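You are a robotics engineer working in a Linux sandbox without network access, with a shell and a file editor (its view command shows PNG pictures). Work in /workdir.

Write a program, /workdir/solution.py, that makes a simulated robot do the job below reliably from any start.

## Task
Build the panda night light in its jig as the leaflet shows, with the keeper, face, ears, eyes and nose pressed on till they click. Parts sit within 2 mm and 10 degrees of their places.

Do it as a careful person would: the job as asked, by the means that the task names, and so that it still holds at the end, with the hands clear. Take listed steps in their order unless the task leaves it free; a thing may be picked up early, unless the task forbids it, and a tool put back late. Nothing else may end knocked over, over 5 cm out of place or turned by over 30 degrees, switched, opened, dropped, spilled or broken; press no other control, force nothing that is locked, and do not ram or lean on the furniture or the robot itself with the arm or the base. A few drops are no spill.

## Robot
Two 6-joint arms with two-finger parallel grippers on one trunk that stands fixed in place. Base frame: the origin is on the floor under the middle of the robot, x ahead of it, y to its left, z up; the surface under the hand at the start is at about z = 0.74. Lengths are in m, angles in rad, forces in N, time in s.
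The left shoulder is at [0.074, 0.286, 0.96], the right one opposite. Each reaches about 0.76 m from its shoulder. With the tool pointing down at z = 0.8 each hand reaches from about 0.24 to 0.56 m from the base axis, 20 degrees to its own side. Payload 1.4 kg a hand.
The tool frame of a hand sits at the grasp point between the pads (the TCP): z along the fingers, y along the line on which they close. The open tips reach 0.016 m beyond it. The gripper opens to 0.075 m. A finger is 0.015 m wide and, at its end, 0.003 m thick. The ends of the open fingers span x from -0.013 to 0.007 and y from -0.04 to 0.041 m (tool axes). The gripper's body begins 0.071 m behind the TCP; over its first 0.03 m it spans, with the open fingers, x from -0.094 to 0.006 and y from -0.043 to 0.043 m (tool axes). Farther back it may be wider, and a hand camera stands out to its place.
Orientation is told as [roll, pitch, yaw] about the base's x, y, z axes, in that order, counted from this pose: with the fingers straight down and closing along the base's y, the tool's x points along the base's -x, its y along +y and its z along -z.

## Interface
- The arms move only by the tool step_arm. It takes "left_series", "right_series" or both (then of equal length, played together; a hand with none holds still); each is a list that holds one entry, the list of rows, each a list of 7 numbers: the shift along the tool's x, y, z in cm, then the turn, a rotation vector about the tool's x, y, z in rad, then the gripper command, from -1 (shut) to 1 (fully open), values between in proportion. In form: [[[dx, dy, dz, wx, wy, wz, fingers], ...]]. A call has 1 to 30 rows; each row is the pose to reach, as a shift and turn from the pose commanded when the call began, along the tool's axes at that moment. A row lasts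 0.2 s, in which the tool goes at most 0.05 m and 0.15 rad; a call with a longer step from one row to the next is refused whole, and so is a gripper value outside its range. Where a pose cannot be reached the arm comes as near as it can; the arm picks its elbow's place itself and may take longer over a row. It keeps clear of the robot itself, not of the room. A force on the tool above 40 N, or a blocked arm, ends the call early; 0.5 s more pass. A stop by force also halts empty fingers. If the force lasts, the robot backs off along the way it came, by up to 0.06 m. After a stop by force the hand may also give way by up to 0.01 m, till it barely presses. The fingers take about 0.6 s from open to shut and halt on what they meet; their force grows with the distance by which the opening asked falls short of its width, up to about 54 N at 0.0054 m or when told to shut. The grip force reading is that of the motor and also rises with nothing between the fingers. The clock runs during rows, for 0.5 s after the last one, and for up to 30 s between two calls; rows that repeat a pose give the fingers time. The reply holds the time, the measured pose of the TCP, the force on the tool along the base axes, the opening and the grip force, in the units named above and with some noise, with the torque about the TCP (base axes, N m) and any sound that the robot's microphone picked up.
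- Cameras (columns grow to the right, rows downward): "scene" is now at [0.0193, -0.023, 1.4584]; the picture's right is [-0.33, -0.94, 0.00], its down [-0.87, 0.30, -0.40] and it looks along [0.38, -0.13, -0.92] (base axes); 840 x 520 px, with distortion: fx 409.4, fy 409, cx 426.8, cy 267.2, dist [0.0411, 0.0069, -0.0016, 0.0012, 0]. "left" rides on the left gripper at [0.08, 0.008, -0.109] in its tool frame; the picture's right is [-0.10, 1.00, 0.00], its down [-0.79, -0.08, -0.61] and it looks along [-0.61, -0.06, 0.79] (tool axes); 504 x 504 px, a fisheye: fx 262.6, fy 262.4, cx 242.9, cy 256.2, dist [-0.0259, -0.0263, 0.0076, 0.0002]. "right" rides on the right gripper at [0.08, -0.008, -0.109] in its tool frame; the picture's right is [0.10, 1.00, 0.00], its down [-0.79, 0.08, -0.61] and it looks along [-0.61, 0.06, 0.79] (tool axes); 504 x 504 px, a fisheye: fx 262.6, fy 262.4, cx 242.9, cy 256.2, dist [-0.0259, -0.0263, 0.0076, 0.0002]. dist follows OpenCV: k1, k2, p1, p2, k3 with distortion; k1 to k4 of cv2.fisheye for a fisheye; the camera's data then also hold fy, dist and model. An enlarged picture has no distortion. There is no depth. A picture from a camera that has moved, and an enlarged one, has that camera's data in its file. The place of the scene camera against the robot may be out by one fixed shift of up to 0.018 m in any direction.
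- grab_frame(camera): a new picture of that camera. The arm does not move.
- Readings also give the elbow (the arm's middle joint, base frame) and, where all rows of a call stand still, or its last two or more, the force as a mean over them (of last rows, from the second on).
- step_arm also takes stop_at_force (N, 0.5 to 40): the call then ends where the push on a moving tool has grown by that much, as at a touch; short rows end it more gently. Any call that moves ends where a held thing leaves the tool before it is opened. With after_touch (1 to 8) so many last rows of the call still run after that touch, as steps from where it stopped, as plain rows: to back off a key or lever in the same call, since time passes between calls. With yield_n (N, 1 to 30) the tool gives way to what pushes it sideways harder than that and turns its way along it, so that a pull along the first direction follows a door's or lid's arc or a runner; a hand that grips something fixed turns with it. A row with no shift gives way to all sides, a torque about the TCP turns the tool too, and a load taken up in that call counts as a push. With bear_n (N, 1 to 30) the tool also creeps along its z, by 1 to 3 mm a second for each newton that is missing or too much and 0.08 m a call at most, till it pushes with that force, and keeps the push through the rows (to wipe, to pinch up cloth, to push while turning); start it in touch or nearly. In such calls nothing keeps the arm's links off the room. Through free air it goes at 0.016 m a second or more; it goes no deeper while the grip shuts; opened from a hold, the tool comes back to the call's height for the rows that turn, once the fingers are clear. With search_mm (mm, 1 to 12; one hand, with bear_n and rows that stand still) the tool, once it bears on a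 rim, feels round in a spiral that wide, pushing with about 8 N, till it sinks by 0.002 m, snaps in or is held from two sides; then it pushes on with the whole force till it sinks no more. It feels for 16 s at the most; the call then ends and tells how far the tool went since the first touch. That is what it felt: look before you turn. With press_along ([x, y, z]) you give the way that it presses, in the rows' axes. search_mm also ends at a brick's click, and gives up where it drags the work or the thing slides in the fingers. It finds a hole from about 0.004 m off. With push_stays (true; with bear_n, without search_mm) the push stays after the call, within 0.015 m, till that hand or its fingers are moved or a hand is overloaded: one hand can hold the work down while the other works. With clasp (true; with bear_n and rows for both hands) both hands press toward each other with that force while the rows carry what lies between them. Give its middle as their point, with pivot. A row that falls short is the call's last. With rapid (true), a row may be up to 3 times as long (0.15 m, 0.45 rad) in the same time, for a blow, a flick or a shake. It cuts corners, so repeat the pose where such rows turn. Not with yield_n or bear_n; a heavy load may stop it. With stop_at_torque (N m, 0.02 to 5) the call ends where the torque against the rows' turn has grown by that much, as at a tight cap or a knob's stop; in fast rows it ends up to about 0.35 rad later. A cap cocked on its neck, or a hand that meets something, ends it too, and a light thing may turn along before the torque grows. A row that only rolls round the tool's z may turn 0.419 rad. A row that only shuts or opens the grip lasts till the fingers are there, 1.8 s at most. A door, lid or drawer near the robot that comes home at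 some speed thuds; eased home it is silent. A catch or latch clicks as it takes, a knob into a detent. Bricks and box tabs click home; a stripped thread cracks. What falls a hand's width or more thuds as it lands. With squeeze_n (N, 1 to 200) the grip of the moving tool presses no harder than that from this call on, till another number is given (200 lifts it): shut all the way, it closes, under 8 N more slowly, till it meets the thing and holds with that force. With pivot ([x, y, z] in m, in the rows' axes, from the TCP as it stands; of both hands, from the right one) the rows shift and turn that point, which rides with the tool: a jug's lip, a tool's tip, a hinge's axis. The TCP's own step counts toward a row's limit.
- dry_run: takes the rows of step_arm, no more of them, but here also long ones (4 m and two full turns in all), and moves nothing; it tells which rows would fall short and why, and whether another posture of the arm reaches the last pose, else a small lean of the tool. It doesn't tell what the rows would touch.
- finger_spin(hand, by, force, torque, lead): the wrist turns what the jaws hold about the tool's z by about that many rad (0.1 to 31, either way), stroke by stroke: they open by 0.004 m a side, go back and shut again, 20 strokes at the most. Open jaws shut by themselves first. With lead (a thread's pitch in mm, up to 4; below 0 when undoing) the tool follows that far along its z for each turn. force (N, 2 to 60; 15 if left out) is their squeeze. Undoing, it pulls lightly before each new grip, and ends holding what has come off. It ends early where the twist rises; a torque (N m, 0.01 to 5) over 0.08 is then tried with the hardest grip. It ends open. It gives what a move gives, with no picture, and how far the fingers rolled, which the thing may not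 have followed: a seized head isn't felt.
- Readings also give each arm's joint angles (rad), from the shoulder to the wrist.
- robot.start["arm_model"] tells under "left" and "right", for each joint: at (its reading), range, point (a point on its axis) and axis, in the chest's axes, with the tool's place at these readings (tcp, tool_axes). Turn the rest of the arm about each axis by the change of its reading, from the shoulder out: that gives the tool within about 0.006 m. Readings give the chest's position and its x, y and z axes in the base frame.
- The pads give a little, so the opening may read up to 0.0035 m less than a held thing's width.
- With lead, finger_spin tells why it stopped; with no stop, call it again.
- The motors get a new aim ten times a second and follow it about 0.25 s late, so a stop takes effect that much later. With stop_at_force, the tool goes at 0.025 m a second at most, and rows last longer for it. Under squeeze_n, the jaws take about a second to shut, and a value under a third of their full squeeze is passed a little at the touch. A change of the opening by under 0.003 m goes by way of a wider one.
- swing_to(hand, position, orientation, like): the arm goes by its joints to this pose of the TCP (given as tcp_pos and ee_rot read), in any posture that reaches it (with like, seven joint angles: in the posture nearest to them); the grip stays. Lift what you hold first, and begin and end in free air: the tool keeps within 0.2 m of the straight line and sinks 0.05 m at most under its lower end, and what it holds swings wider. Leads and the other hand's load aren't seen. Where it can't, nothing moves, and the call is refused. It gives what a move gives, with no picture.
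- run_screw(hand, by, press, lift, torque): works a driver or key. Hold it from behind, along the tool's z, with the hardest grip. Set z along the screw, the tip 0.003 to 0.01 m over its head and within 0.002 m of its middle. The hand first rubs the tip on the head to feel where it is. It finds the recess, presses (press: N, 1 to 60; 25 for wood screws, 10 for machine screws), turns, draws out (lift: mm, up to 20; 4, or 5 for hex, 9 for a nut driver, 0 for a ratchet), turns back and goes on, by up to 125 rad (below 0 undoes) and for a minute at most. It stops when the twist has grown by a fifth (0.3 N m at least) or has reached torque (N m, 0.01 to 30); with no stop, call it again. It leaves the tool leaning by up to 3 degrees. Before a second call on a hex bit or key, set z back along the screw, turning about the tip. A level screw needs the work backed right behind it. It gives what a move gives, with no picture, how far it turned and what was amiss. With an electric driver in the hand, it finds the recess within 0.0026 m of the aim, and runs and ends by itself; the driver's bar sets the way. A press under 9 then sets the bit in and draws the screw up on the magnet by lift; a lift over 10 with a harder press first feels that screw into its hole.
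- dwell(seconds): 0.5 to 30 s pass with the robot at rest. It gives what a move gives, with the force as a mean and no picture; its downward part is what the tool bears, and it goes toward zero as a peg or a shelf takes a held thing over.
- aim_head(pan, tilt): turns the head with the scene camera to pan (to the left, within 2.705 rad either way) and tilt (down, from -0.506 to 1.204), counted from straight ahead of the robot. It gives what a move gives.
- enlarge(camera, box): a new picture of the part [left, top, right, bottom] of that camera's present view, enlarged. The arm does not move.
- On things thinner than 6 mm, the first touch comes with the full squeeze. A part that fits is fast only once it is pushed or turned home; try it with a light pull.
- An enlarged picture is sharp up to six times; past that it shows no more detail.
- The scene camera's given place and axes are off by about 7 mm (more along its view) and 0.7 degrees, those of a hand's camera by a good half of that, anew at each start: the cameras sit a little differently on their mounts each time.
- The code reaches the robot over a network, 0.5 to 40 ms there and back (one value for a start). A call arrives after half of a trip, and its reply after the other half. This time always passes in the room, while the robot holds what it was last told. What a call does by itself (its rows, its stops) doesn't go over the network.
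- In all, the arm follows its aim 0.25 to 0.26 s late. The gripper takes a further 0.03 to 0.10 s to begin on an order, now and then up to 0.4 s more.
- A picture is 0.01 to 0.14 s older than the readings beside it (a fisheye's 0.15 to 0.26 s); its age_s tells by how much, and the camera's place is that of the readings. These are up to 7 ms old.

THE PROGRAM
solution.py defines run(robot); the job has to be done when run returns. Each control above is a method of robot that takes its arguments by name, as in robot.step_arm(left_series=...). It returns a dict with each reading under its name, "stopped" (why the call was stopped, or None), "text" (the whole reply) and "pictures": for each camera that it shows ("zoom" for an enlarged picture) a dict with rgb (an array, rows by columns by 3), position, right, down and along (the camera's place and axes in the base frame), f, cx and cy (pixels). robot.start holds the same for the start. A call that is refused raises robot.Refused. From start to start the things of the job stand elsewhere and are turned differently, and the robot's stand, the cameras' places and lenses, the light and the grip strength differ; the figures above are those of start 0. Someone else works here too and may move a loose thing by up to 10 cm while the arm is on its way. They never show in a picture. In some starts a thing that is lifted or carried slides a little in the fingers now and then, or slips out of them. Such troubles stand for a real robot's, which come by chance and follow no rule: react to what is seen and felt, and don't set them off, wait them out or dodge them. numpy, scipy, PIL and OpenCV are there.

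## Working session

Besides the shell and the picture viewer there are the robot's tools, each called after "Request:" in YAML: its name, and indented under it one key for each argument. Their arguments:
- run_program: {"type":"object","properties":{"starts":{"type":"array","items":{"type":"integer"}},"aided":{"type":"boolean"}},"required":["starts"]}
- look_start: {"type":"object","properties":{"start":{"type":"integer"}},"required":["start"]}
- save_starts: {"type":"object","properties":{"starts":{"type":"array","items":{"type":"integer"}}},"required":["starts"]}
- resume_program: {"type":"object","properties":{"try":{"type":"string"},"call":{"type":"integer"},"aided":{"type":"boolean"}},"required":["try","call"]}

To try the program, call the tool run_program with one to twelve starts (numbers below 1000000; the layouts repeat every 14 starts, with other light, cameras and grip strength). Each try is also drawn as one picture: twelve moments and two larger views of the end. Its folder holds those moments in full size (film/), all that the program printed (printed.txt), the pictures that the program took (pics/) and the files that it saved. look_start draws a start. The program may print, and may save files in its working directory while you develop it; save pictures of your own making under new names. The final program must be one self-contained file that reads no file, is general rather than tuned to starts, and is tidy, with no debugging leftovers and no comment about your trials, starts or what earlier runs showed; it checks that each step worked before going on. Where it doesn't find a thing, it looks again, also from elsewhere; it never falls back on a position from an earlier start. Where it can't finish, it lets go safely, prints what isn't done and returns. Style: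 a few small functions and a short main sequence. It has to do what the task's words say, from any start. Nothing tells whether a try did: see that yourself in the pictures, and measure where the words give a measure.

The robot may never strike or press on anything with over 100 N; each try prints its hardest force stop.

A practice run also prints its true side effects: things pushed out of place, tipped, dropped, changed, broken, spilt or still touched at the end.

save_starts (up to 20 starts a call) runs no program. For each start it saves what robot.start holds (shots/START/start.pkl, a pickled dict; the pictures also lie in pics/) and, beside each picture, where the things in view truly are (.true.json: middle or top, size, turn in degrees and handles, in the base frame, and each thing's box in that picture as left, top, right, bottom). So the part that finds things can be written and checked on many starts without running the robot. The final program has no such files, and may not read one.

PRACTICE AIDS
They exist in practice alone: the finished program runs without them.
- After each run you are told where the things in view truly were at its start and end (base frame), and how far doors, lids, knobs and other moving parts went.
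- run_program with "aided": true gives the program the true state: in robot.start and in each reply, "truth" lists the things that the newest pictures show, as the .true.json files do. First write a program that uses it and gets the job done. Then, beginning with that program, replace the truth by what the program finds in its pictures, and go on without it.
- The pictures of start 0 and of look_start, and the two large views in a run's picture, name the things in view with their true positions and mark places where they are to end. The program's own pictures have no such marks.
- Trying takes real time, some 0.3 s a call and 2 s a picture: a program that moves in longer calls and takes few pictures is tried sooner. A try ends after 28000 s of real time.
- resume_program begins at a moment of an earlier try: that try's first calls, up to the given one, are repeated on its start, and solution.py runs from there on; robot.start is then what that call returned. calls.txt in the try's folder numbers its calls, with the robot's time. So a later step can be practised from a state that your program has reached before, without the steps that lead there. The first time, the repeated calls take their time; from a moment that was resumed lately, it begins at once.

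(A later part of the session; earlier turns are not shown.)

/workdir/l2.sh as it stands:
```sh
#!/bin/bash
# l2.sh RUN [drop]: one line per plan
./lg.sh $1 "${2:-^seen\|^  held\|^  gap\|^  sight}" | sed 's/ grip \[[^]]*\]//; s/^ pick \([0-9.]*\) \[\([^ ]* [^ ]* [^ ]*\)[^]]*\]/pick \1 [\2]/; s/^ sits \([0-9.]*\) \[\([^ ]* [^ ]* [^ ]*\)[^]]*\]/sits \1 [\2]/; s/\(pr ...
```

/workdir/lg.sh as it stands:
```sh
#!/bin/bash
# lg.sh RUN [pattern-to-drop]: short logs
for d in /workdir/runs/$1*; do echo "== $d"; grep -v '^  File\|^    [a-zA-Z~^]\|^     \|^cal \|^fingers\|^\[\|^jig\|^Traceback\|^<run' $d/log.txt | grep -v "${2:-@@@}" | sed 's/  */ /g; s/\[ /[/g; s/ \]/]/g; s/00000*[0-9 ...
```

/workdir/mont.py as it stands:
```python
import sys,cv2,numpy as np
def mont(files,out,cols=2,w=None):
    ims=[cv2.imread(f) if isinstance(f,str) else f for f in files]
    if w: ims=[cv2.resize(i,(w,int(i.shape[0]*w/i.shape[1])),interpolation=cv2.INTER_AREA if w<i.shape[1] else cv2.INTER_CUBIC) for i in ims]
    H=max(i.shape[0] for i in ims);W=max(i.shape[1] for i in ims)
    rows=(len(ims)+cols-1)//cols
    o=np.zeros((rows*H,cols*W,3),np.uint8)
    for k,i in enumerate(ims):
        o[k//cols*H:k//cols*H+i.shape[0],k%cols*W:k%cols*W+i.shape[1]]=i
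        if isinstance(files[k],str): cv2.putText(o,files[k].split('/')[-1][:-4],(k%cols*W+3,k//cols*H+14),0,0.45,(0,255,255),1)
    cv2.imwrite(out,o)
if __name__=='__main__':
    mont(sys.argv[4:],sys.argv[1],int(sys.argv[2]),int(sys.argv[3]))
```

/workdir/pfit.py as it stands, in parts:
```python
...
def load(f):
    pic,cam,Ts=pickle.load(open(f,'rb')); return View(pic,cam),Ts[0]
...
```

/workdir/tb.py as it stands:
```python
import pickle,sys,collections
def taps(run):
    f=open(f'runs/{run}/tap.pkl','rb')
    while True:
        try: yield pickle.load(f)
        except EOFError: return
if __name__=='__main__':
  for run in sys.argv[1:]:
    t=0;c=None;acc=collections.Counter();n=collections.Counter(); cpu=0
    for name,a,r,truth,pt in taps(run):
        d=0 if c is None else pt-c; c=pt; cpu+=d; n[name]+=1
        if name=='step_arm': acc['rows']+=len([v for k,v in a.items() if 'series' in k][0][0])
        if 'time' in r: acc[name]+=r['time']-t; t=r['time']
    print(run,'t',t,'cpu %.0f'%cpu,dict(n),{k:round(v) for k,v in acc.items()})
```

```bash
cd /workdir; cp -r src src_bak8; python3 tb.py 030_start28 030_start41; ./l2.sh 030_start45 | tail -n +3; ./l2.sh 030_start49 | tail -n +3
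```

```text
030_start28 t 1901.5 cpu 578 {'swing_to': 54, 'aim_head': 1, 'grab_frame': 1, 'enlarge': 134, 'step_arm': 341} {'swing_to': 40, 'aim_head': 1, 'rows': 5487, 'step_arm': 1860}
030_start41 t 1902.1 cpu 406 {'swing_to': 20, 'aim_head': 1, 'grab_frame': 1, 'enlarge': 101, 'step_arm': 423} {'swing_to': 16, 'aim_head': 1, 'rows': 6094, 'step_arm': 1885}
PLAN blade 1.1 left seat [0.26 0.26] 0.01 0 t 231.6;pick 0.83 [0.69 -0.14 0.37] 0.017;left [0.24 -0.49 0.54];PECK 0 depth 0.2 -0.8;press 8.5;PECK 1 depth 12.7 17.3 shift [0.92 0.28 0.2];sits 0.67 [-0.27 -0.35 -0.09];DONE blade 0 305.3;inspect keeper 1.07 [-149.98 179.47 -23.11] tilt 90
PLAN keeper 23.3 left mat [22.43 22.5] 0.0258 90 t 321.4;pick 0.82 [-8.95 2.61 0.32] 0.0348;left [0.05 0. 0.41];inspect keeper 0.9 [-20.57 182.43 -10.76] tilt 90
PLAN keeper 11.7 right mat [30.12 30.] 0.0258 30 t 126.6;pick 0.99 [-3.41 -0.3 1.42] 0.0348;left [1.05 -0.34 0.29];inspect keeper 1.02 [29.35 -131.22 -19.44] tilt 0
PLAN keeper 1.4 right seat [0.4 0.26] 0.017 0 t 504.2;pick 0.95 [1.56 -0.45 0.52] 0.024;left [0.77 -0.29 0.77];press 10.0;PECK 0 depth 1.6 0.3;snap;PECK 1 depth 9.2 8.3 shift [-1.02 1.15 -0.54];DONE keeper 1 575.4;inspect circuit board 1.06 [-73.85 130.38 -11.6] tilt 1
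PLAN circuit board 1.1 left seat [0.69 0.26] 0.0131 0 t 590.5;pick 1.0 [1.39 3.36 -0.1] 0.0291;left [0.51 -0.93 0.65];press 7.0;PECK 0 depth 5.2 4.7;sits 0.98 [-0.07 -0.03 -0.1];DONE circuit board 0 655.7;inspect face 0.52 [-133.16 -180. -18.96] tilt 18;inspect face 0.84 [-134.88 -183.78 -21.6] tilt 19;TROUBLE no way to take the face;inspect face 0.52 [-132.55 -180.1 -19.3] tilt 18;inspect face 0.84 [-134.91 -183.72 -21.54] tilt 19;TROUBLE no way to take the face;inspect face 0.53 [-132.99 -180.17 -19.08] tilt 18;inspect face 0.84 [-134.69 -183.75 -21.55] tilt 19
PLAN face 22.8 right mat [35.18 37.5] 0.06 0 t 774.9;text 789.4 right hand out of reach, approached as far as the arm can: row 23 (row 23: the arm would meet the ;TROUBLE the right arm was held up;inspect face 0.49 [-132.52 -179.58 -18.21] tilt 18;inspect face 0.84 [-135.01 -183.72 -21.53] tilt 19;TROUBLE no way to take the face;GAVE UP the face is not in;
PLAN blade 4.0 right seat [15.01 15.] 0.0058 0 t 232.9;pick 0.82 [-2.83 2.65 1.88] 0.0108;left [-0.15 -0.59 -0.43];press 8.0;PECK 0 depth 13.8 17.2;sits 0.69 [-0.28 0.38 -0.34];DONE blade 0 309.0;inspect keeper 0.97 [-98.61 57.46 -19.32] tilt 0
PLAN keeper 1.4 right seat [7.55 7.5] 0.017 0 t 314.9;pick 0.95 [-0.93 -2.11 0.54] 0.026;left [-0.38 -0.45 -0.74];snap;PECK 0 depth 9.0 8.2;DONE keeper 1 397.9;inspect circuit board 1.05 [-70.75 131.8 -11.19] tilt 0
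PLAN circuit board 1.1 right seat [0.38 0.26] 0.0131 0 t 403.5;pick 1.01 [-1.45 -1.21 0.17] 0.0291;left [-0.08 1.18 -1.04];press 7.0;PECK 0 depth 1.2 4.9;sits 1.05 [-0.81 0.84 1.32];DONE circuit board 0 488.7;inspect face 0.99 [37.01 -177.13 -19.51] tilt 0
PLAN face 1.7 right seat [15.25 15.] 0.06 0 t 504.1;pick 1.02 [-1.25 -2.37 1.23] 0.067;left [-0.06 -0.13 0.64];snap;press 10.0;PECK 0 depth 4.0 4.0;DONE face 1 570.1;inspect ear 0.95 [-158.73 -133.23 -26.62] tilt 0
PLAN ear 0.5 right seat [7.4 7.5] 0.022 0 t 581.8;pick 1.01 [-0.63 1.26 0.78] 0.031;left [0.27 -0.01 0.37];PECK 0 depth 3.0 2.5 shift [0.62 0.43 -1.02];sits 0.96 [0.19 -1.41 0.59];thumb right [-0.07 -0.08 -0.99] [-1.06 -2.4 1.06 -0.76 0.08 1.32];snap;left [-1.62 -0.78 -4.41];DONE ear 1 705.8;inspect ear 0.91 [-83.47 -1.85 -14.42] tilt 0
PLAN ear 0.4 right seat [0.33 0.26] 0.022 0 t 712.0;pick 0.98 [-3.86 -1.19 0.08] 0.038;left [-0.11 0.09 -0.17];PECK 0 depth 4.9 4.3 shift [0.73 -0.55 -1.65];sits 0.94 [0.51 0.77 0.45];thumb right [-0.07 0.08 -0.99] [-1.72 2.16 1.44 0.22 0.08 0.72];snap;left [0.06 1.42 -3.99];DONE ear 1 831.9;inspect eye 1.03 [-142.45 112.21 -26.14] tilt 0
PLAN eye 4.4 right seat [0.27 0.26] 0.016 0 t 837.5;pick 0.99 [-0.68 0.46 -0.22] 0.0195;left [0.21 0.34 0.12];press 6.0;PECK 0 depth 3.2 2.0;sits 1.08 [0.56 -0.5 0.46];thumb right [0. 0. -1.] [-1.05 -0.77 0.92 0.15 0.16 0.61];snap;left [0.85 -0.09 -4.21];DONE eye 1 935.2;inspect eye 0.87 [-53.54 -274.78 -26.45] tilt 44;TROUBLE no way to take the eye;inspect eye 0.88 [-53.63 -275.23 -26.41] tilt 44;TROUBLE no way to take the eye;inspect eye 0.88 [-53.32 -275.19 -26.41] tilt 44;TROUBLE no way to take the eye;inspect eye 0.88 [-53.55 -275.38 -26.37] tilt 44;TROUBLE no way to take the eye;GAVE UP the eye is not in;inspect nose 0.96 [-119.33 -205.72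 -13.96] tilt 0
PLAN nose 1.7 right seat [0.28 0.26] 0.012 0 t 1089.5;pick 0.93 [-0.64 -0.07 0.26] 0.028;left [0.01 0.41 -1.41];snap;PECK 0 depth 6.0 5.6;DONE nose 1 1154.1;
```

```bash
cd /workdir && ./l2.sh 030_start28 | tail -n +6; echo; ./l2.sh 030_start41 | tail -n +4
```

```text
PLAN face 0.7 right seat [0.71 0.26] 0.06 0 t 487.8;pick 1.0 [0.06 -0.38 0.32] 0.075;left [-0.07 -0.25 -0.8];snap;press 10.0;PECK 0 depth 4.4 4.8;DONE face 1 546.9;inspect ear 0.85 [52.29 143. -14.55] tilt 0
PLAN ear 0.4 left seat [0.26 0.26] 0.022 0 t 557.5;pick 0.98 [-2.16 1.01 0.13] 0.038;left [1.01 -0.25 0.05];PECK 0 depth 3.9 3.2 shift [0.21 0.1 -0.37];sits 1.0 [-0.09 -1. 0.52];thumb right [-0.07 -0.08 -0.99] [-2.73 -1.76 0.88 -0.22 0.95 0.29];left [-0.29 -0.15 -4.24];press 10;press 14;press 18;snap;press 22;DONE ear 1 658.3;inspect eye 0.88 [-104.1 1.41 -14.68] tilt 0;inspect eye 0.48 [-7.17 83. 1.14] tilt 90;inspect ear 0.24 [16.5 62.22 -1.87] tilt 33;inspect eye 0.47 [-111.77 214.94 -14.49] tilt 44;inspect ear 0.3 [-109.54 220.49 -6.3] tilt 135;inspect eye 0.64 [-153.08 -0.97 -26.16] tilt 0;inspect eye 0.52 [-139.69 -6.68 -12.08] tilt 90;inspect eye 0.45 [-106.46 -1.24 -11.9] tilt 90;inspect eye 0.35 [-126.53 -5.83 -18.] tilt 99;inspect eye 0.53 [-139.17 -25.69 -12.11] tilt 90;inspect eye 0.4 [-116.13 -9.64 -11.16] tilt 101;TROUBLE no way to look there;inspect eye 0.53 [-132.11 153.6 -4.64] tilt 102;inspect eye 0.56 [-141.42 179.58 -12.18] tilt 90;inspect ear 0.19 [-112.84 163.95 -5.92] tilt 129;inspect eye 0.89 [-103.91 1.02 -14.62] tilt 0;inspect eye 0.49 [-8.49 81.6 3.04] tilt 90;inspect eye 0.32 [9.77 87.47 -10.3] tilt 143;inspect eye 0.87 [-85.81 -52.06 -14.45] tilt 0;inspect eye 0.37 [-74.32 116.74 -8.88] tilt 107;inspect ear 0.2 [-77.31 117.51 -10.2] tilt 124;TROUBLE no way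 to look there;inspect eye 0.88 [-86.53 -52.91 -14.44] tilt 0;inspect eye 0.87 [-102.09 1.06 -14.77] tilt 0;inspect eye 0.46 [6.4 86.66 -11.76] tilt 90;inspect eye 0.22 [10.31 83.5 -9.83] tilt 139;inspect eye 0.33 [-141.24 -244.09 -25.04] tilt 62;inspect eye 0.44 [-123.9 -234.42 -25.53] tilt 55;inspect ear 0.58 [-150.42 -256.16 -26.01] tilt 33;inspect eye 0.36 [-108.76 -250.19 -7.33] tilt 50;inspect ear 0.39 [-116.71 -221.75 -10.43] tilt 123;inspect eye 0.29 [-118.88 252.81 -25.93] tilt 51;inspect ear 0.19 [-117.6 245.56 -21.05] tilt 180;inspect eye 0.58 [-110.73 -232.58 -27.04] tilt 44;inspect eye 0.38 [-104.87 -224.97 -26.63] tilt 44;inspect eye 0.11 [-16.52 87.01 9.73] tilt 44;inspect eye 0.38 [48.04 61.31 9.89] tilt 125;inspect eye 0.45 [27.51 74.78 9.35] tilt 140;inspect ear 0.57 [40.54 19.47 24.43] tilt 33;inspect ear 0.22 [-110.97 14.22 -9.27] tilt 90;inspect eye 0.24 [-143.49 15.03 -14.69] tilt 44;inspect ear 0.0 [154.94 291.54 -26.01] tilt 0;inspect eye 0.67 [-151.94 1.04 -26.06] tilt 0;inspect ear 0.3 [-156.91 -10.96 -26.04] tilt 33;inspect eye 0.29 [-113.59 -6.81 -12.13] tilt 90;inspect ear 0.3 [-111.41 9.72 -11.9] tilt 46;TROUBLE the ear is not to be found;inspect eye 0.93 [-103.38 0.17 -14.75] tilt 0;inspect eye 0.44 [-116.95 -223.97 -25.] tilt 51;inspect eye 0.46 [-112.36 -235.46 -26.81] tilt 44;inspect eye 0.44 [-117.32 -226.03 -24.19] tilt 90;inspect eye 0.12 [-0.2 58.18 3.84] tilt 44;text 1675.4 stopped in row 21 (right hand): the force on the tool passed its limit at 40 N (the readings are ;TROUBLE the right arm was held up;GAVE UP the ear is not in;inspect eye 0.89 [-104.01 0.73 -14.63] tilt 0
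PLAN eye 2.0 right seat [0.27 0.26] 0.016 0 t 1679.9;pick 0.97 [-2.15 -0.58 -0.12] 0.032;left [-0.28 0.96 -0.85];press 6.0;PECK 0 depth 2.7 2.2;sits 0.38 [-4.47 0.58 1.82];inspect eye 0.97 [-3.07 14.5 38.03] tilt 90
PLAN eye 13.0 right mat [15.03 31.] 0.016 44 t 1760.3;pick 1.09 [-1.22 -0.4 -0.2] 0.023;left [0.17 0.03 0.57];inspect eye 1.07 [25.02 -131.22 -14.01] tilt 44
PLAN eye 4.2 right seat [29. 15.] 0.016 0 t 1871.8;pick 1.09 [-1.38 -0.3 -0.65] 0.023;left [-0.49 0.1 -0.04];

PLAN keeper 62.7 left drag [35.53 35.53] 0 0 t 330.8;pick 0.98 [5.96 -0.05 2.68] 0;dragged [-0.68 8.52 2.77] [-9. 15.59 0.] [8.6, -3.4, 1.8];dragged [-3.7 12.14 2.64] [-9. 15.59 0.] [8.4, -2.9, 1.5];inspect keeper 1.04 [124.12 140.89 -31.75] tilt 1
PLAN keeper 58.1 left drag [24.82 24.82] 0 1 t 399.8;pick 0.91 [1.52 0.16 0.67] 0;dragged [0.19 2.29 2.67] [-9. 15.59 0.] [6.8, -4.9, 2.7];dragged [-2.48 4.9 2.01] [-9. 15.59 0.] [5.2, -4.9, 1.5];dragged [-3.91 7.33 1.84] [-9. 15.59 0.] [6.7, -3.6, 1.6];inspect keeper 1.04 [129.11 143.95 -31.81] tilt 0
PLAN keeper 59.9 left drag [24.82 24.82] 0 0 t 474.4;pick 0.98 [1.47 -2.91 1.13] 0;dragged [1.17 5.47 2.51] [-9. 15.59 0.] [7.2, -4.8, 1.4];dragged [-3.04 8.69 2.47] [-9. 15.59 0.] [7.2, -4.3, 1.4];dragged [-3.33 9.26 2.23] [-9. 15.59 0.] [6.4, -4.8, 2.1];inspect keeper 1.06 [127.31 148.72 -31.84] tilt 1
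PLAN keeper 57.2 left drag [24.82 24.82] 0 1 t 540.1;pick 0.9 [0.59 -2.43 1.15] 0;dragged [-0.77 5.86 2.56] [-9. 15.59 0.] [8.2, -4.9, 2.1];dragged [-4.42 9.29 2.26] [-9. 15.59 0.] [6.9, -3.7, 1.1];dragged [-4.75 9.87 2.1] [-9. 15.59 0.] [6.1, -4.5, 1.4];inspect keeper 1.03 [126.62 153.01 -32.26] tilt 0
PLAN keeper 59.1 left drag [37.5 37.5] 0 0 t 604.8;pick 0.93 [-3.06 -1.93 -0.62] 0;dragged [1.75 7.17 5.72] [-9. 15.59 0.] [7.4, -2.5, 2.0];dragged [-1.55 11.46 5.65] [-9. 15.59 0.] [6.8, -3.0, 1.1];inspect keeper 1.04 [116.1 156.01 -34.36] tilt 0
PLAN keeper 33.8 left mat [37.62 7.5] 0.0258 30 t 673.7;pick 0.87 [3.78 4.79 3.3] 0.0418;left [0.59 0.64 0.66];inspect keeper 1.0 [-89.47 61.89 -19.85] tilt 0
PLAN keeper 5.1 right seat [22.72 22.5] 0.017 0 t 128.4;pick 0.97 [0.43 -1.83 0.67] 0.024;left [-0.74 0.4 1.69];press 10.0;PECK 0 depth -1.1 -2.1;snap;press 10.5;PECK 1 depth 7.6 8.1 shift [-1.93 -0.6 1.06];DONE keeper 1 862.9;inspect circuit board 1.06 [-71.27 131.02 -11.98] tilt 0
PLAN circuit board 3.5 left seat [30.04 30.] 0.0131 0 t 878.5;pick 0.99 [0.51 1.62 0.48] 0.0221;left [-0.32 0.05 -0.76];press 7.0;PECK 0 depth 4.7 4.2;sits 1.02 [-0.12 -0.54 -0.02];DONE circuit board 0 948.7;inspect face 0.97 [23.55 -89.03 -19.91] tilt 0
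PLAN face 10.0 right seat [37.65 37.5] 0.06 0 t 966.9;pick 0.87 [-0.06 -0.88 0.36] 0.0635;left [1.06 0.64 1.9];snap;press 10.0;PECK 0 depth 3.3 3.6;DONE face 1 1032.2;inspect ear 0.95 [-131.27 22.31 -14.18] tilt 0
PLAN ear 13.3 right seat [37.42 37.5] 0.022 0 t 1038.8;pick 0.91 [0.86 1.9 0.69] 0.038;left [0.69 -0.02 -0.42];PECK 0 depth 3.8 3.3 shift [-0.48 -0.55 0.27];sits 0.87 [0.23 -0.32 0.4];thumb left [0.36 -0.46 -0.81] [-2.4 -0.61 -1.01 -0.01 0.09 1.23];left [-4.35 -0. -7.64];snap;press 10;DONE ear 1 1149.5;inspect eye 0.82 [-44.07 -269.35 -26.14] tilt 44;inspect ear 0.84 [21.15 -262.6 -21.23] tilt 180
PLAN ear 42.1 right mat [7.61 7.5] 0.022 180 t 1215.3;pick 0.92 [-0.49 0.19 0.33] 0.028;left [-0.04 2.07 1.52];inspect ear 0.81 [-97.12 40.28 -9.05] tilt 180
PLAN ear 34.5 left mat [44.95 37.5] 0.022 97 t 1321.5;pick 0.83 [-0.31 2.56 0.17] 0.027;left [-1.07 0.22 -0.53];inspect ear 0.8 [-101.27 36.06 -9.11] tilt 90
PLAN ear 20.7 left mat [22.76 34.5] 0.022 33 t 1406.5;pick 0.93 [-1.41 -1.4 0.01] 0.031;left [0.98 0.08 0.09];inspect ear 0.94 [-101.11 34.08 -14.21] tilt 33
PLAN ear 11.4 left seat [4.51 37.5] 0.022 0 t 1488.4;pick 0.86 [-1.69 1.98 0.02] 0.034;left [-0.97 -0.36 0.29];PECK 0 depth 3.4 2.7 shift [0.18 -0.2 -0.11];sits 0.98 [-0.22 0.42 0.37];thumb right [0.29 0.42 -0.86] [-2.44 1.61 0.96 0.1 0.11 -1.38];snap;left [-2.18 0.77 -5.15];DONE ear 1 1583.3;inspect eye 0.68 [-44.41 -268.87 -26.58] tilt 44;inspect eye 0.91 [-39.98 -270.74 -26.28] tilt 44
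PLAN eye 39.5 right drag [21.31 21.31] 0 44 t 1634.8;pick 0.95 [-3.93 -1.03 -0.99] 0;dragged [2.42 19.41 -8.34] [9. 15.59 0.] [-4.9, -1.2, 1.1];dragged [1.31 17.56 -13.2] [9. 15.59 0.] [-7.8, -1.2, 4.4];dragged [2.43 17.39 -13.42] [9. 15.59 0.] [-9.1, 0.3, 6.8];inspect eye 1.0 [-41.32 -268.92 -26.61] tilt 44
PLAN eye 10.8 right seat [16.58 30.] 0.016 0 t 1688.7;pick 0.92 [-3.64 3.8 0.73] 0.021;left [-1.26 0.02 1.87];snap;press 6.0;pop;PECK 0 depth 5.3 5.0;sits 1.08 [0.47 0.27 0.57];thumb left [0.24 -0.24 -0.94] [1.44 -0.48 0.55 -0.34 0.01 -1.5];left [-1.31 0.83 -6.72];snap;press 10;DONE eye 1 1771.1;inspect eye 0.04 [-56.78 137.49 -6.24] tilt 36;inspect eye 0.99 [90.15 33.08 -26.59] tilt 0
PLAN eye 30.4 left mat [37.67 37.5] 0.016 0 t 1873.5;
```

```bash
cd /workdir && ls runs/030_start45/*.jpg | tail -12 | xargs -n1 basename | tr '\n' ' '; ls runs/030_start49/*inspect.jpg | tail -7 | xargs -n1 basename | tr '\n' ' '; grep -n "out of reach" runs/030_start45/log.txt; python3 - <<'EOF'
from tb import *
for name,a,r,truth,pt in taps('030_start45'):
    if 'out of reach' in r.get('text',''): print([l for l in r['text'].split('\n') if 'reach' in l], r['right_tcp_pos'], r['right_ee_rot'], r['right_joint angles'])
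EOF
f=$(ls runs/030_start45/*inspect.jpg | tail -2); g=$(ls runs/030_start49/*inspect.jpg | tail -2 | head -1); python3 mont.py m.png 3 600 $f $g
```

```text
v024_pick.jpg v025_sight.jpg v026_sight.jpg v027_sits.jpg v028_inspect.jpg v029_inspect.jpg v030_inspect.jpg v031_inspect.jpg v032_inspect.jpg v033_inspect.jpg v034_inspect.jpg v035_inspect.jpg v034_inspect.jpg v043_inspect.jpg v050_inspect.jpg v051_inspect.jpg v052_inspect.jpg v053_inspect.jpg v054_inspect.jpg 106:   text 789.4 right hand out of reach, approached as far as the arm can: row 23 (row 23: the arm would meet the robot's body; short by 0.028 m and 0.0 rad)
["right hand out of reach, approached as far as the arm can: row 23 (row 23: the arm would meet the robot's body; short by 0.028 m and 0.0 rad)"] [0.2205, -0.1682, 0.8436] [-0.338, 0.435, 1.037] [0.984, 0.461, 0.0, 2.044, 1.052, 1.93, -0.051]
```

View /workdir/m.png

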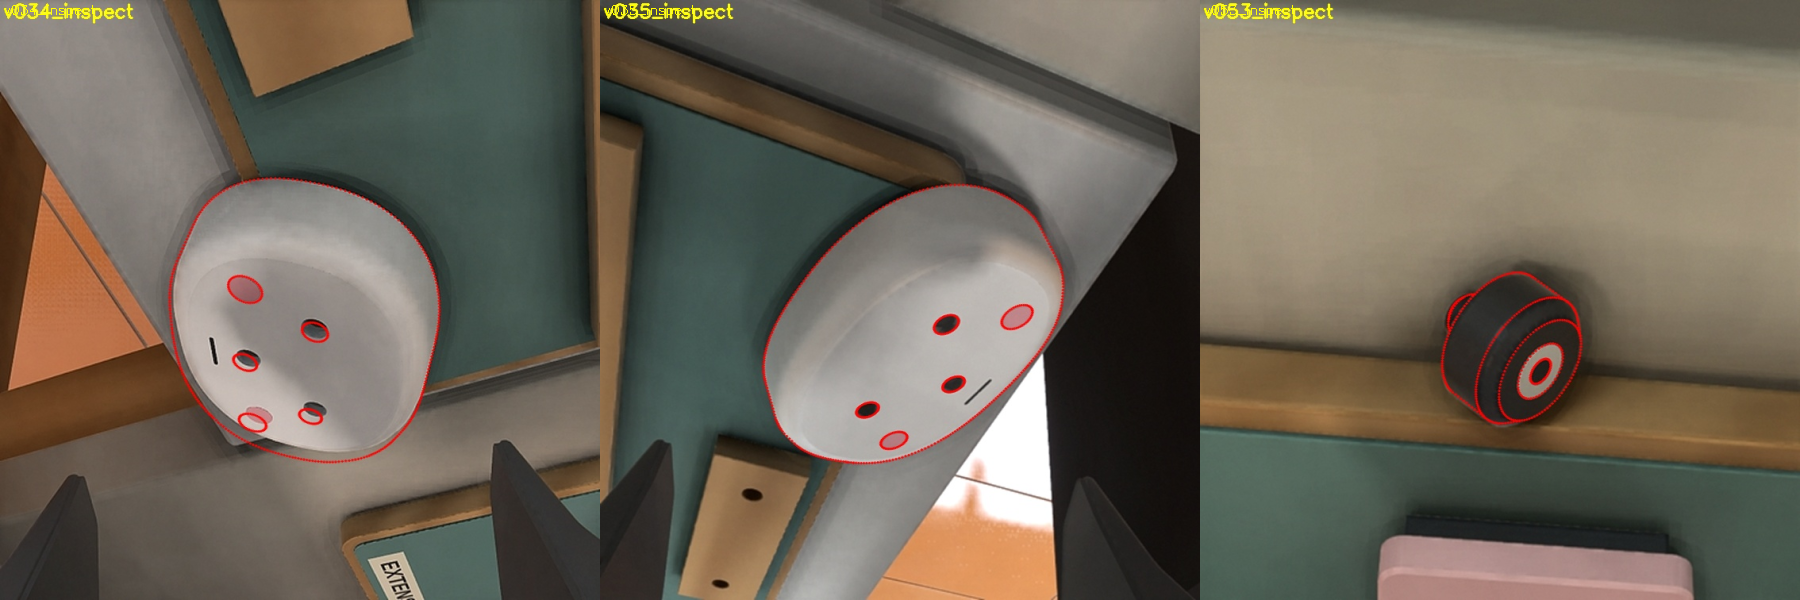

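```bash
cd /workdir && grep -n "^seen" runs/030_start28/log.txt | sed -n '7,22p' | cut -c1-330; f=$(ls runs/030_start28/*scan.jpg | head -8); python3 mont.py m.png 4 450 $f; grep -n "stopped in row" runs/030_start28/log.txt
```

```text
93:seen black[-104, 1]182 black[-87, -52]270 black[53, 145]378
117:seen black[-104, 0]190
119:seen black[-141, -19]37 black[-142, -1]60 pink[-159, 3]124 black[4, 78]375 black[-124, 218]536
130:seen black[-88, -280]44 black[-180, -228]167 black[-93, -57]227 black[-183, 12]250
132:seen black[-104, 1]182 black[-138, 174]424
137:seen black[-72, 106]67 pink[-159, 3]140 black[-89, -53]233 black[1, 77]488
143:seen black[-165, -333]68
145:seen black[-104, 1]187 black[-87, -53]271
148:seen pink[-159, 2]125 black[-138, -239]161 black[2, 74]367
154:seen
155:seen black[-133, -223]191
158:seen black[-129, 258]675
161:seen black[-118, -233]91
164:seen black[168, 302]68 black[-129, 27]95 black[41, 52]122 black[-2, 57]688
172:seen
173:seen black[-127, 5]33 black[-147, 5]97
187:   text 1675.4 stopped in row 21 (right hand): the force on the tool passed its limit at 40 N (the readings are from after the stop); the commanded pose is now the m
```

View /workdir/m.png

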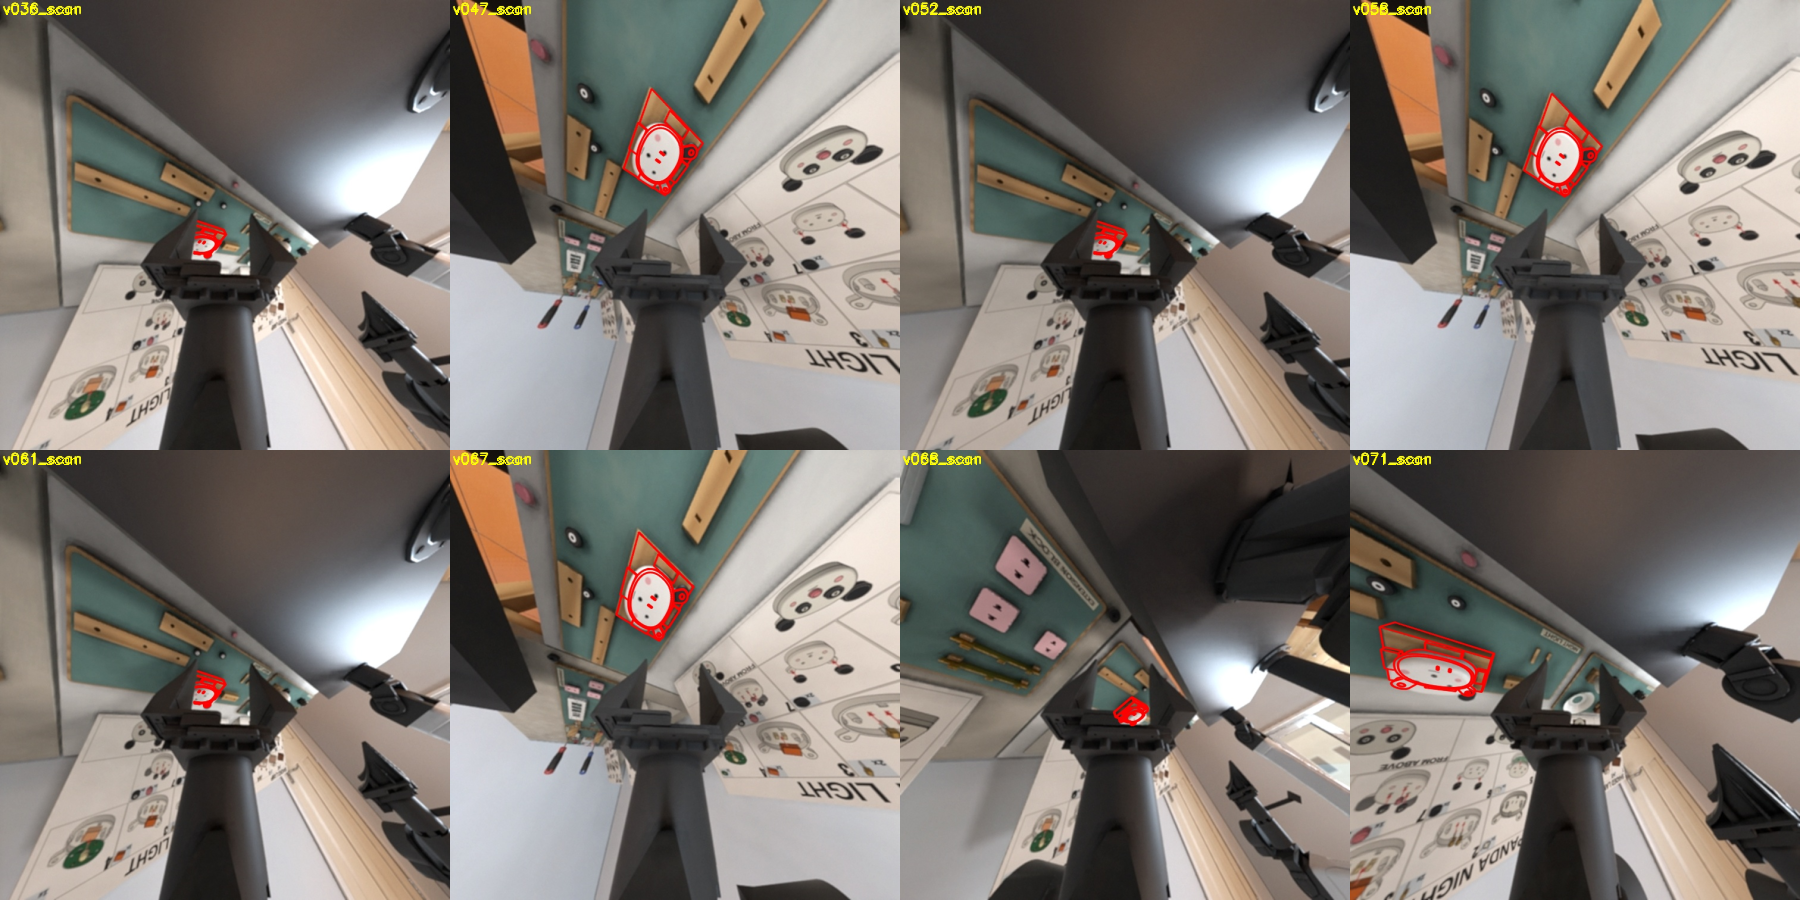

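```bash
cd /workdir && python3 - <<'EOF'
from tb import *
import numpy as np
np.set_printoptions(precision=3,suppress=True)
L=list(taps('030_start28'))
for i,(name,a,r,truth,pt) in enumerate(L):
    if r.get('stopped'): 
        for j in (i-3,i-2,i-1,i,i+1):
            r=L[j][2]
            if 'time' in r: print(j,L[j][0],r['time'],r['right_tcp_pos'],r['right_ee_rot'],r['right_joint angles'],r['right_contact_force'],r['right_elbow'],'L',r['left_tcp_pos'])
EOF
ls runs/030_start28/*.jpg | tail -12 | xargs -n1 basename | tr '\n' ' '; sed -n '190,204p' runs/030_start28/log.txt | cut -c1-200; f=$(ls runs/030_start28/*.jpg | tail -10| head -6); python3 mont.py m.png 3 600 $f
```

```text
463 step_arm 1669.5 [0.3959, -0.0772, 0.8735] [0.032, -0.153, -1.042] [0.541, 0.527, 0.0, 1.566, 1.019, 1.726, 1.578] [-0.4, 0.6, 1.9] [0.1915, -0.2208, 1.1879] L [0.2011, 0.3987, 1.0192]
465 step_arm 1675.4 [0.5242, -0.4385, 0.8605] [0.021, -0.4, -1.068] [-0.258, 0.735, 0.0, 1.293, 0.815, 1.841, 0.764] [-1.3, -0.1, -2.1] [0.2504, -0.3466, 1.1561] L [0.2011, 0.3984, 1.0191]
466 step_arm 1679.1 [0.2022, -0.404, 1.0299] [-0.021, -0.033, -0.003] [-0.51, -0.237, 0.0, 1.829, 1.511, 1.573, -0.506] [2.7, -0.6, 2.0] [0.0213, -0.2788, 1.2163] L [0.2011, 0.3984, 1.0191]
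v095_scan.jpg v096_inspect.jpg v097_scan.jpg v098_inspect.jpg v099_pick.jpg v100_sight.jpg v101_sight.jpg v102_sits.jpg v103_inspect.jpg v104_pick.jpg v105_inspect.jpg v106_pick.jpg seen black[-104, 1]184
inspect eye 0.89 [-104.01    0.73  -14.63] tilt 0
PLAN eye 2.0 right seat lean [0.27 0.26] grip [-1.   0.  17.9] 0.016 endtilt 0 t 1679.9
  pick 0.97 [-2.15 -0.58 -0.12  0.08 -0.18  0.09] 0.032
  left [-0.28  0.96 -0.85]
  gap 0.0146 0.016 40.0
  held 0.99 [-1.02  0.02 -0.78 -0.19 -0.34 -0.  ]
  sight [0.78 0.78] seat [-1.9  -2.53  0.78 -0.39  0.64  0.15] part [ 2.86  2.96 13.2   0.39 -0.89 -0.03]
  press 6.0 z 829.3 [2.0, 1.8, 9.9]
  PECK 0 depth 2.7 2.2 shift [0. 0. 0.]
  held 1.02 [-0.15  0.08 -0.15 -0.18 -1.17 -0.  ]
  sight [0.78 0.78] seat [-2.1  -1.59  1.46 -0.55  0.53  0.24] part [-0.43 -0.    3.47  0.49 -1.05 -0.1 ]
  sits 0.38 [-4.47  0.58  1.82  0.58 -1.6  -0.07]
seen black[-2, 14]195
inspect eye 0.97 [-3.07 14.5  38.03] tilt 90
```

View /workdir/m.png

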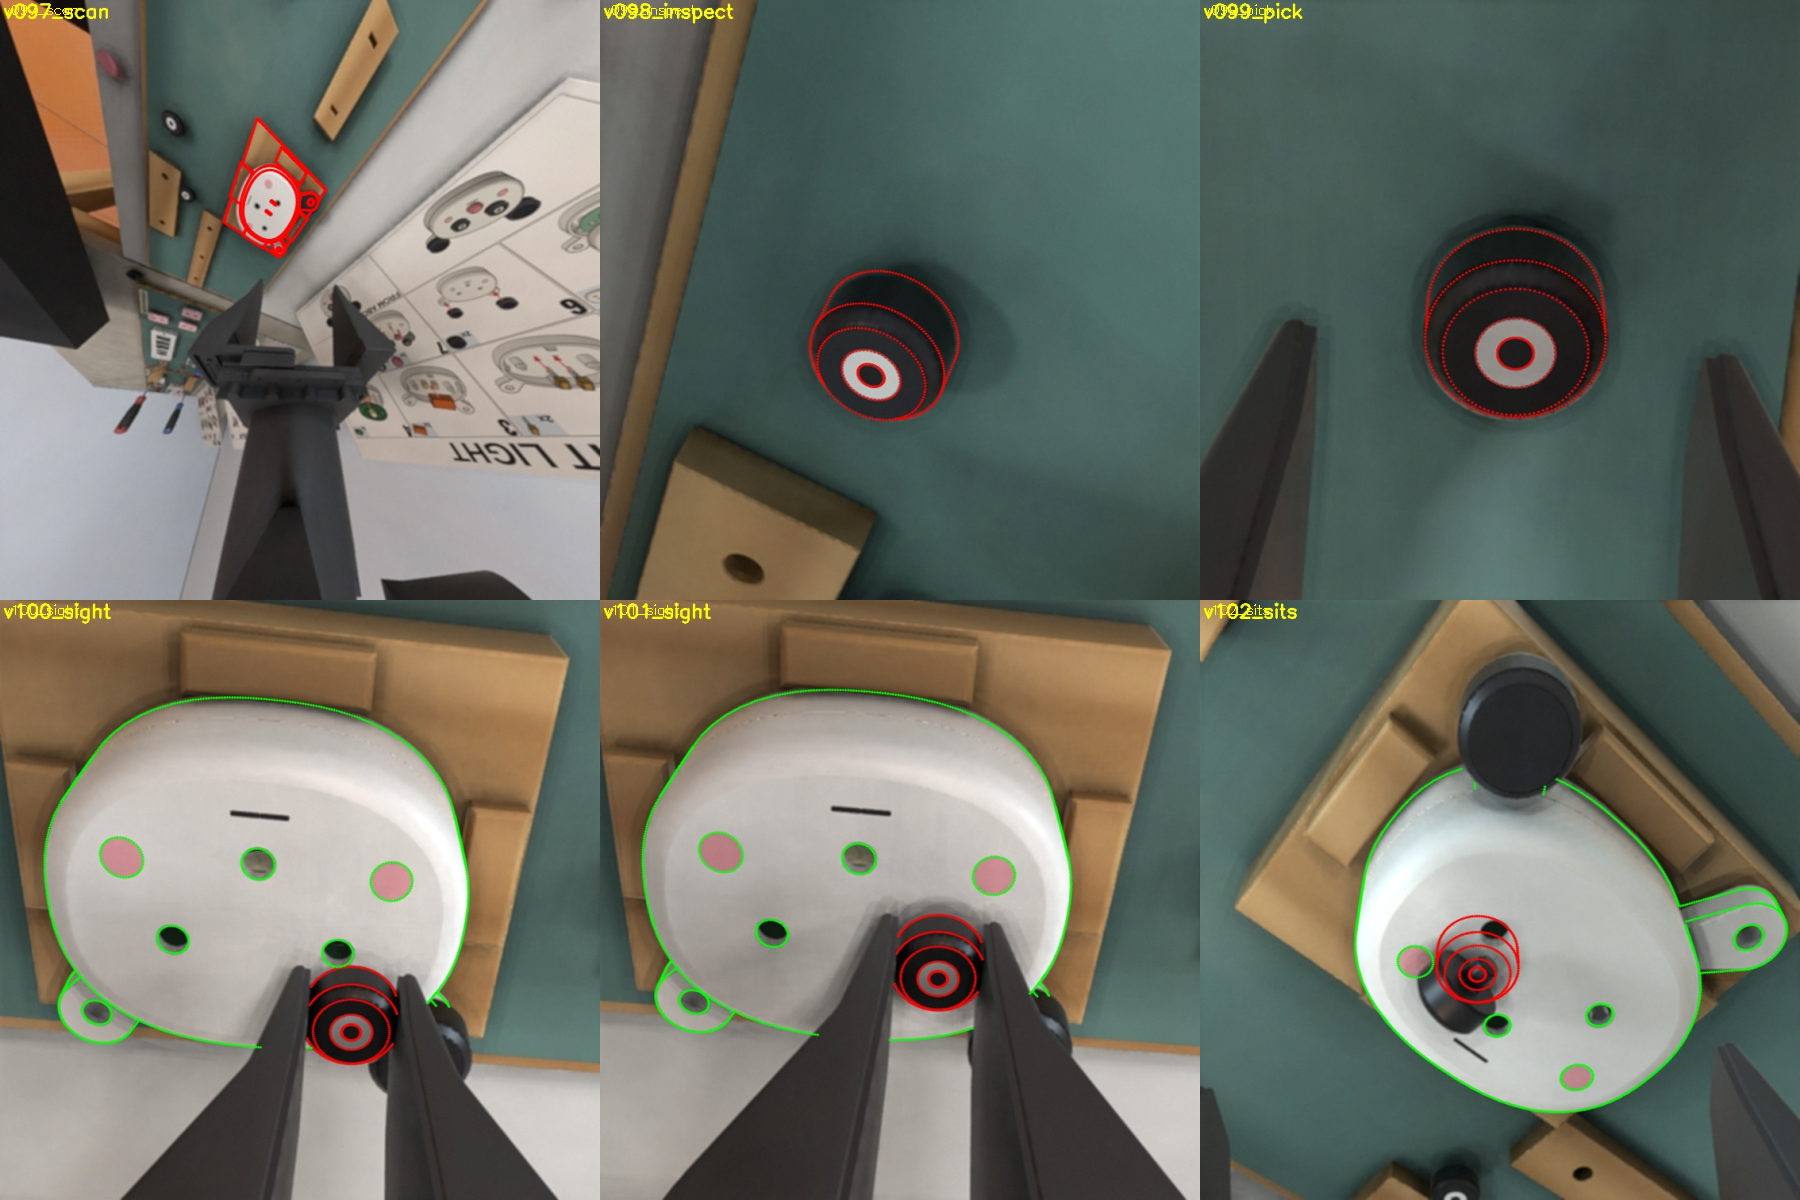

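```bash
cd /workdir && ls runs/030_start28/pics | head -12 | tr '\n' ' '; python3 mont.py m.png 2 840 $(ls runs/030_start28/pics/*scene.png | sed -n 2p) shots/0/pics/000_scene.png $(ls runs/030_start49/pics/*scene.png | sed -n 2p) shots/7/pics/000_scene.png
```

```text
000_left.json 000_left.png 000_right.json 000_right.png 000_scene.json 000_scene.png 004_scene.json 004_scene.png 005_zoom.json 005_zoom.png 006_zoom.json 006_zoom.png 
```

View /workdir/m.png

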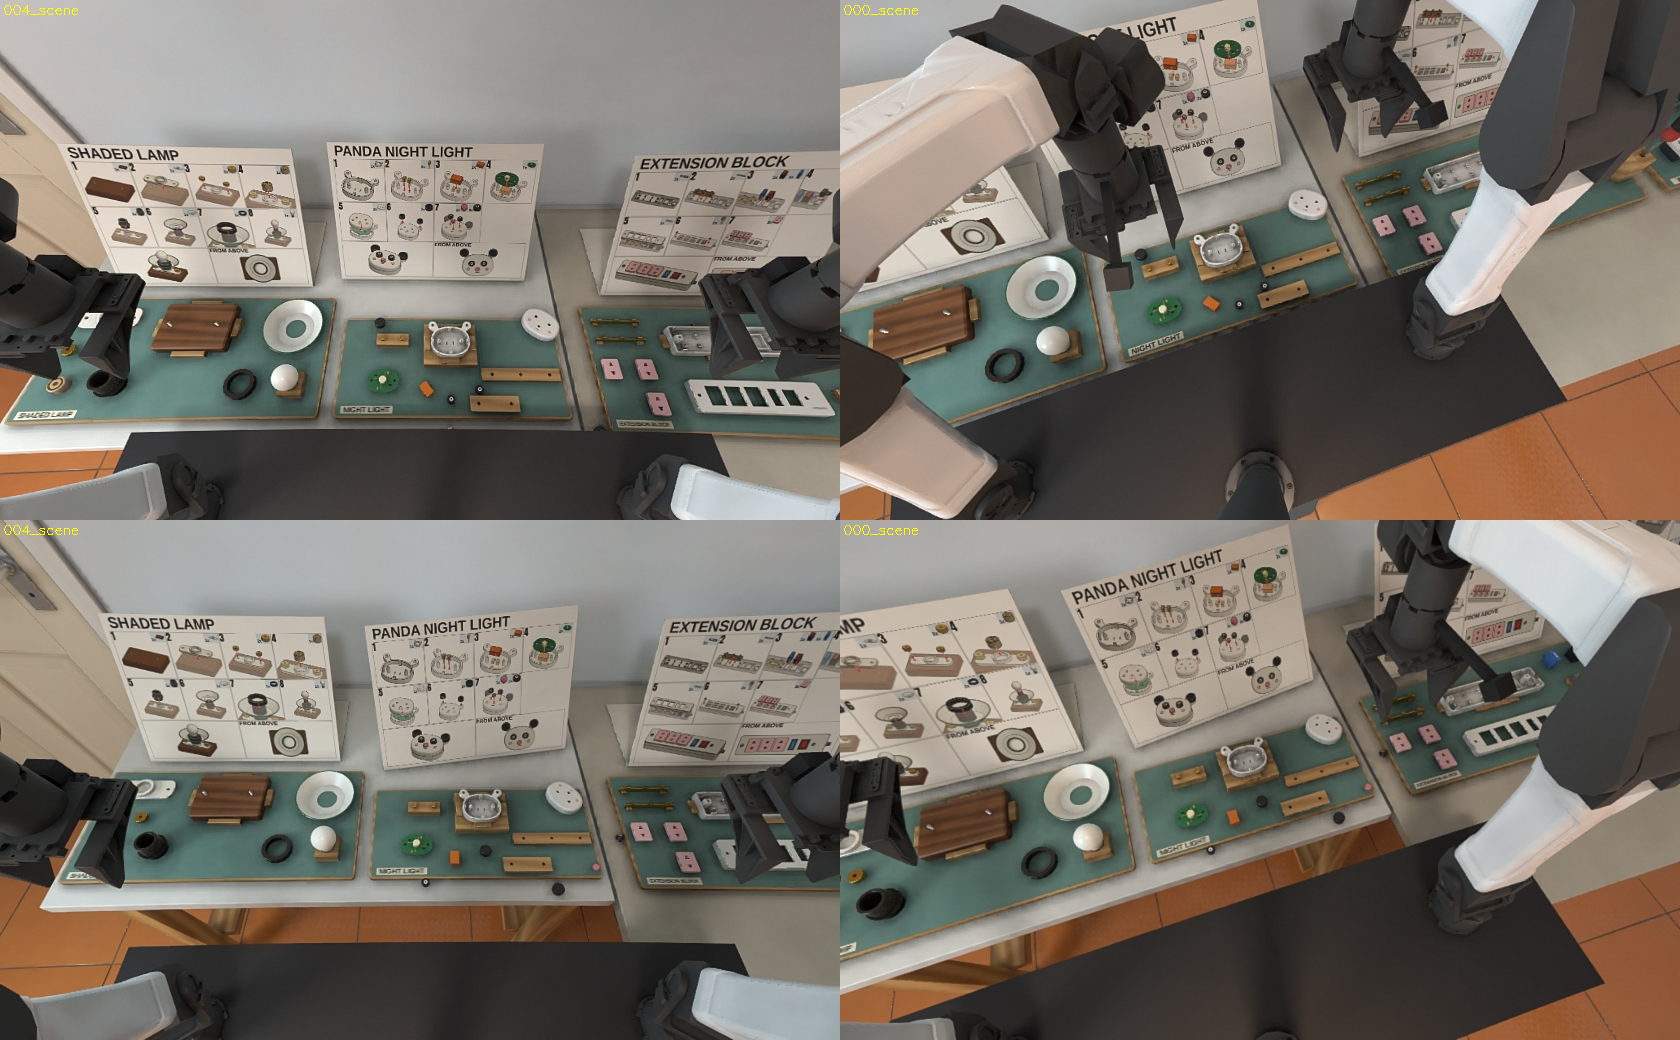

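```bash
cd /workdir && python3 - <<'EOF'
import json,glob,pickle
B=[(.3,-.055),(.4,-.005),(.4,-.105),(.35,-.005),(.45,-.005),(.4,-.055),(.4,-.005),(.4,-.105),(.35,-.055),(.3,-.005),(.4,-.005),(.5,.045),(.5,-.055),(.5,-.005)]
S={}
def add(s,t):
    b=B[s%14]; S.setdefault(t['name'],set()).add((s%14,round((t['centre'][0]-b[0]-.035)*1e3),round((t['centre'][1]-b[1])*1e3),t['yaw'],tuple(t['size'])))
for f in glob.glob('shots/*/pics/*.true.json'):
    for t in json.load(open(f))['things']: add(int(f.split('/')[1]),t)
for f in glob.glob('runs/014_start*/log.pkl'):
    for t in pickle.load(open(f,'rb'))['truth']: add(int(f.split('start')[1].split('/')[0]),t)
from tb import taps
for r in (28,45,49,41):
    for name,a,rr,truth,pt in taps(f'030_start{r}'):
        for t in truth or []: add(r,t)
for n,v in S.items():
    if 'leaflet' in n or 'board' in n and 'circuit' not in n or 'table' in n or 'bench' in n: print(n,sorted({x[:4] for x in v})[:14],list(v)[0][4])
    elif not any(w in n for w in('panda','keeper','mains','circuit','night')) and min(abs(x[2]) for x in v)<440: print(n,sorted({x[1:3] for x in v})[:4],list(v)[0][4])
EOF
```

```text
round white bulb [(-78, 300)] (0.045, 0.045, 0.078)
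pink outlet face [(-108, -375), (-45, -375), (-45, -310)] (0.031, 0.039, 0.012)
night light work board [(0, -35, 0, -90.0), (1, -35, 0, -90.0), (2, -35, 0, -90.0), (3, -35, 0, -90.0), (4, -35, 0, -90.0), (5, -35, 0, -90.0), (6, -35, 0, -90.0), (7, -35, 0, -90.0), (8, -35, 0, -90.0), (9, -35, 0, -90.0), (10, -35, 0, -90.0), (11, -35, 0, -90.0), (12, -35, 0, -90.0), (13, -35, 0, -90.0)] (0.44, 0.2, 0.038)
enamel lamp shade [(40, 320)] (0.12, 0.12, 0.021)
brass contact strip [(15, -345), (55, -345)] (0.096, 0.004, 0.019)
black shade ring [(-75, 400)] (0.056, 0.056, 0.013)
shaded lamp work board [(0, -10, 515, -90.0), (1, -10, 515, -90.0), (2, -10, 515, -90.0), (3, -10, 515, -90.0), (4, -10, 515, -90.0), (6, -10, 515, -90.0), (7, -10, 515, -90.0), (8, -10, 515, -90.0), (11, -10, 515, -90.0), (12, -10, 515, -90.0), (13, -10, 515, -90.0)] (0.536, 0.25, 0.034)
extension block work board [(11, -30, -550, -90.0), (13, -30, -550, -90.0)] (0.536, 0.25, 0.07)
night light leaflet [(0, 262, 31, -91.0), (3, 216, 1, -91.0), (7, 245, 11, -82.0), (13, 259, 15, -92.0)] (0.42, 0.193, 0.265)
shaded lamp leaflet [(0, 282, 508, -79.0)] (0.42, 0.193, 0.265)
extension block leaflet [(0, 242, -592, -94.0)] (0.42, 0.193, 0.265)
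```

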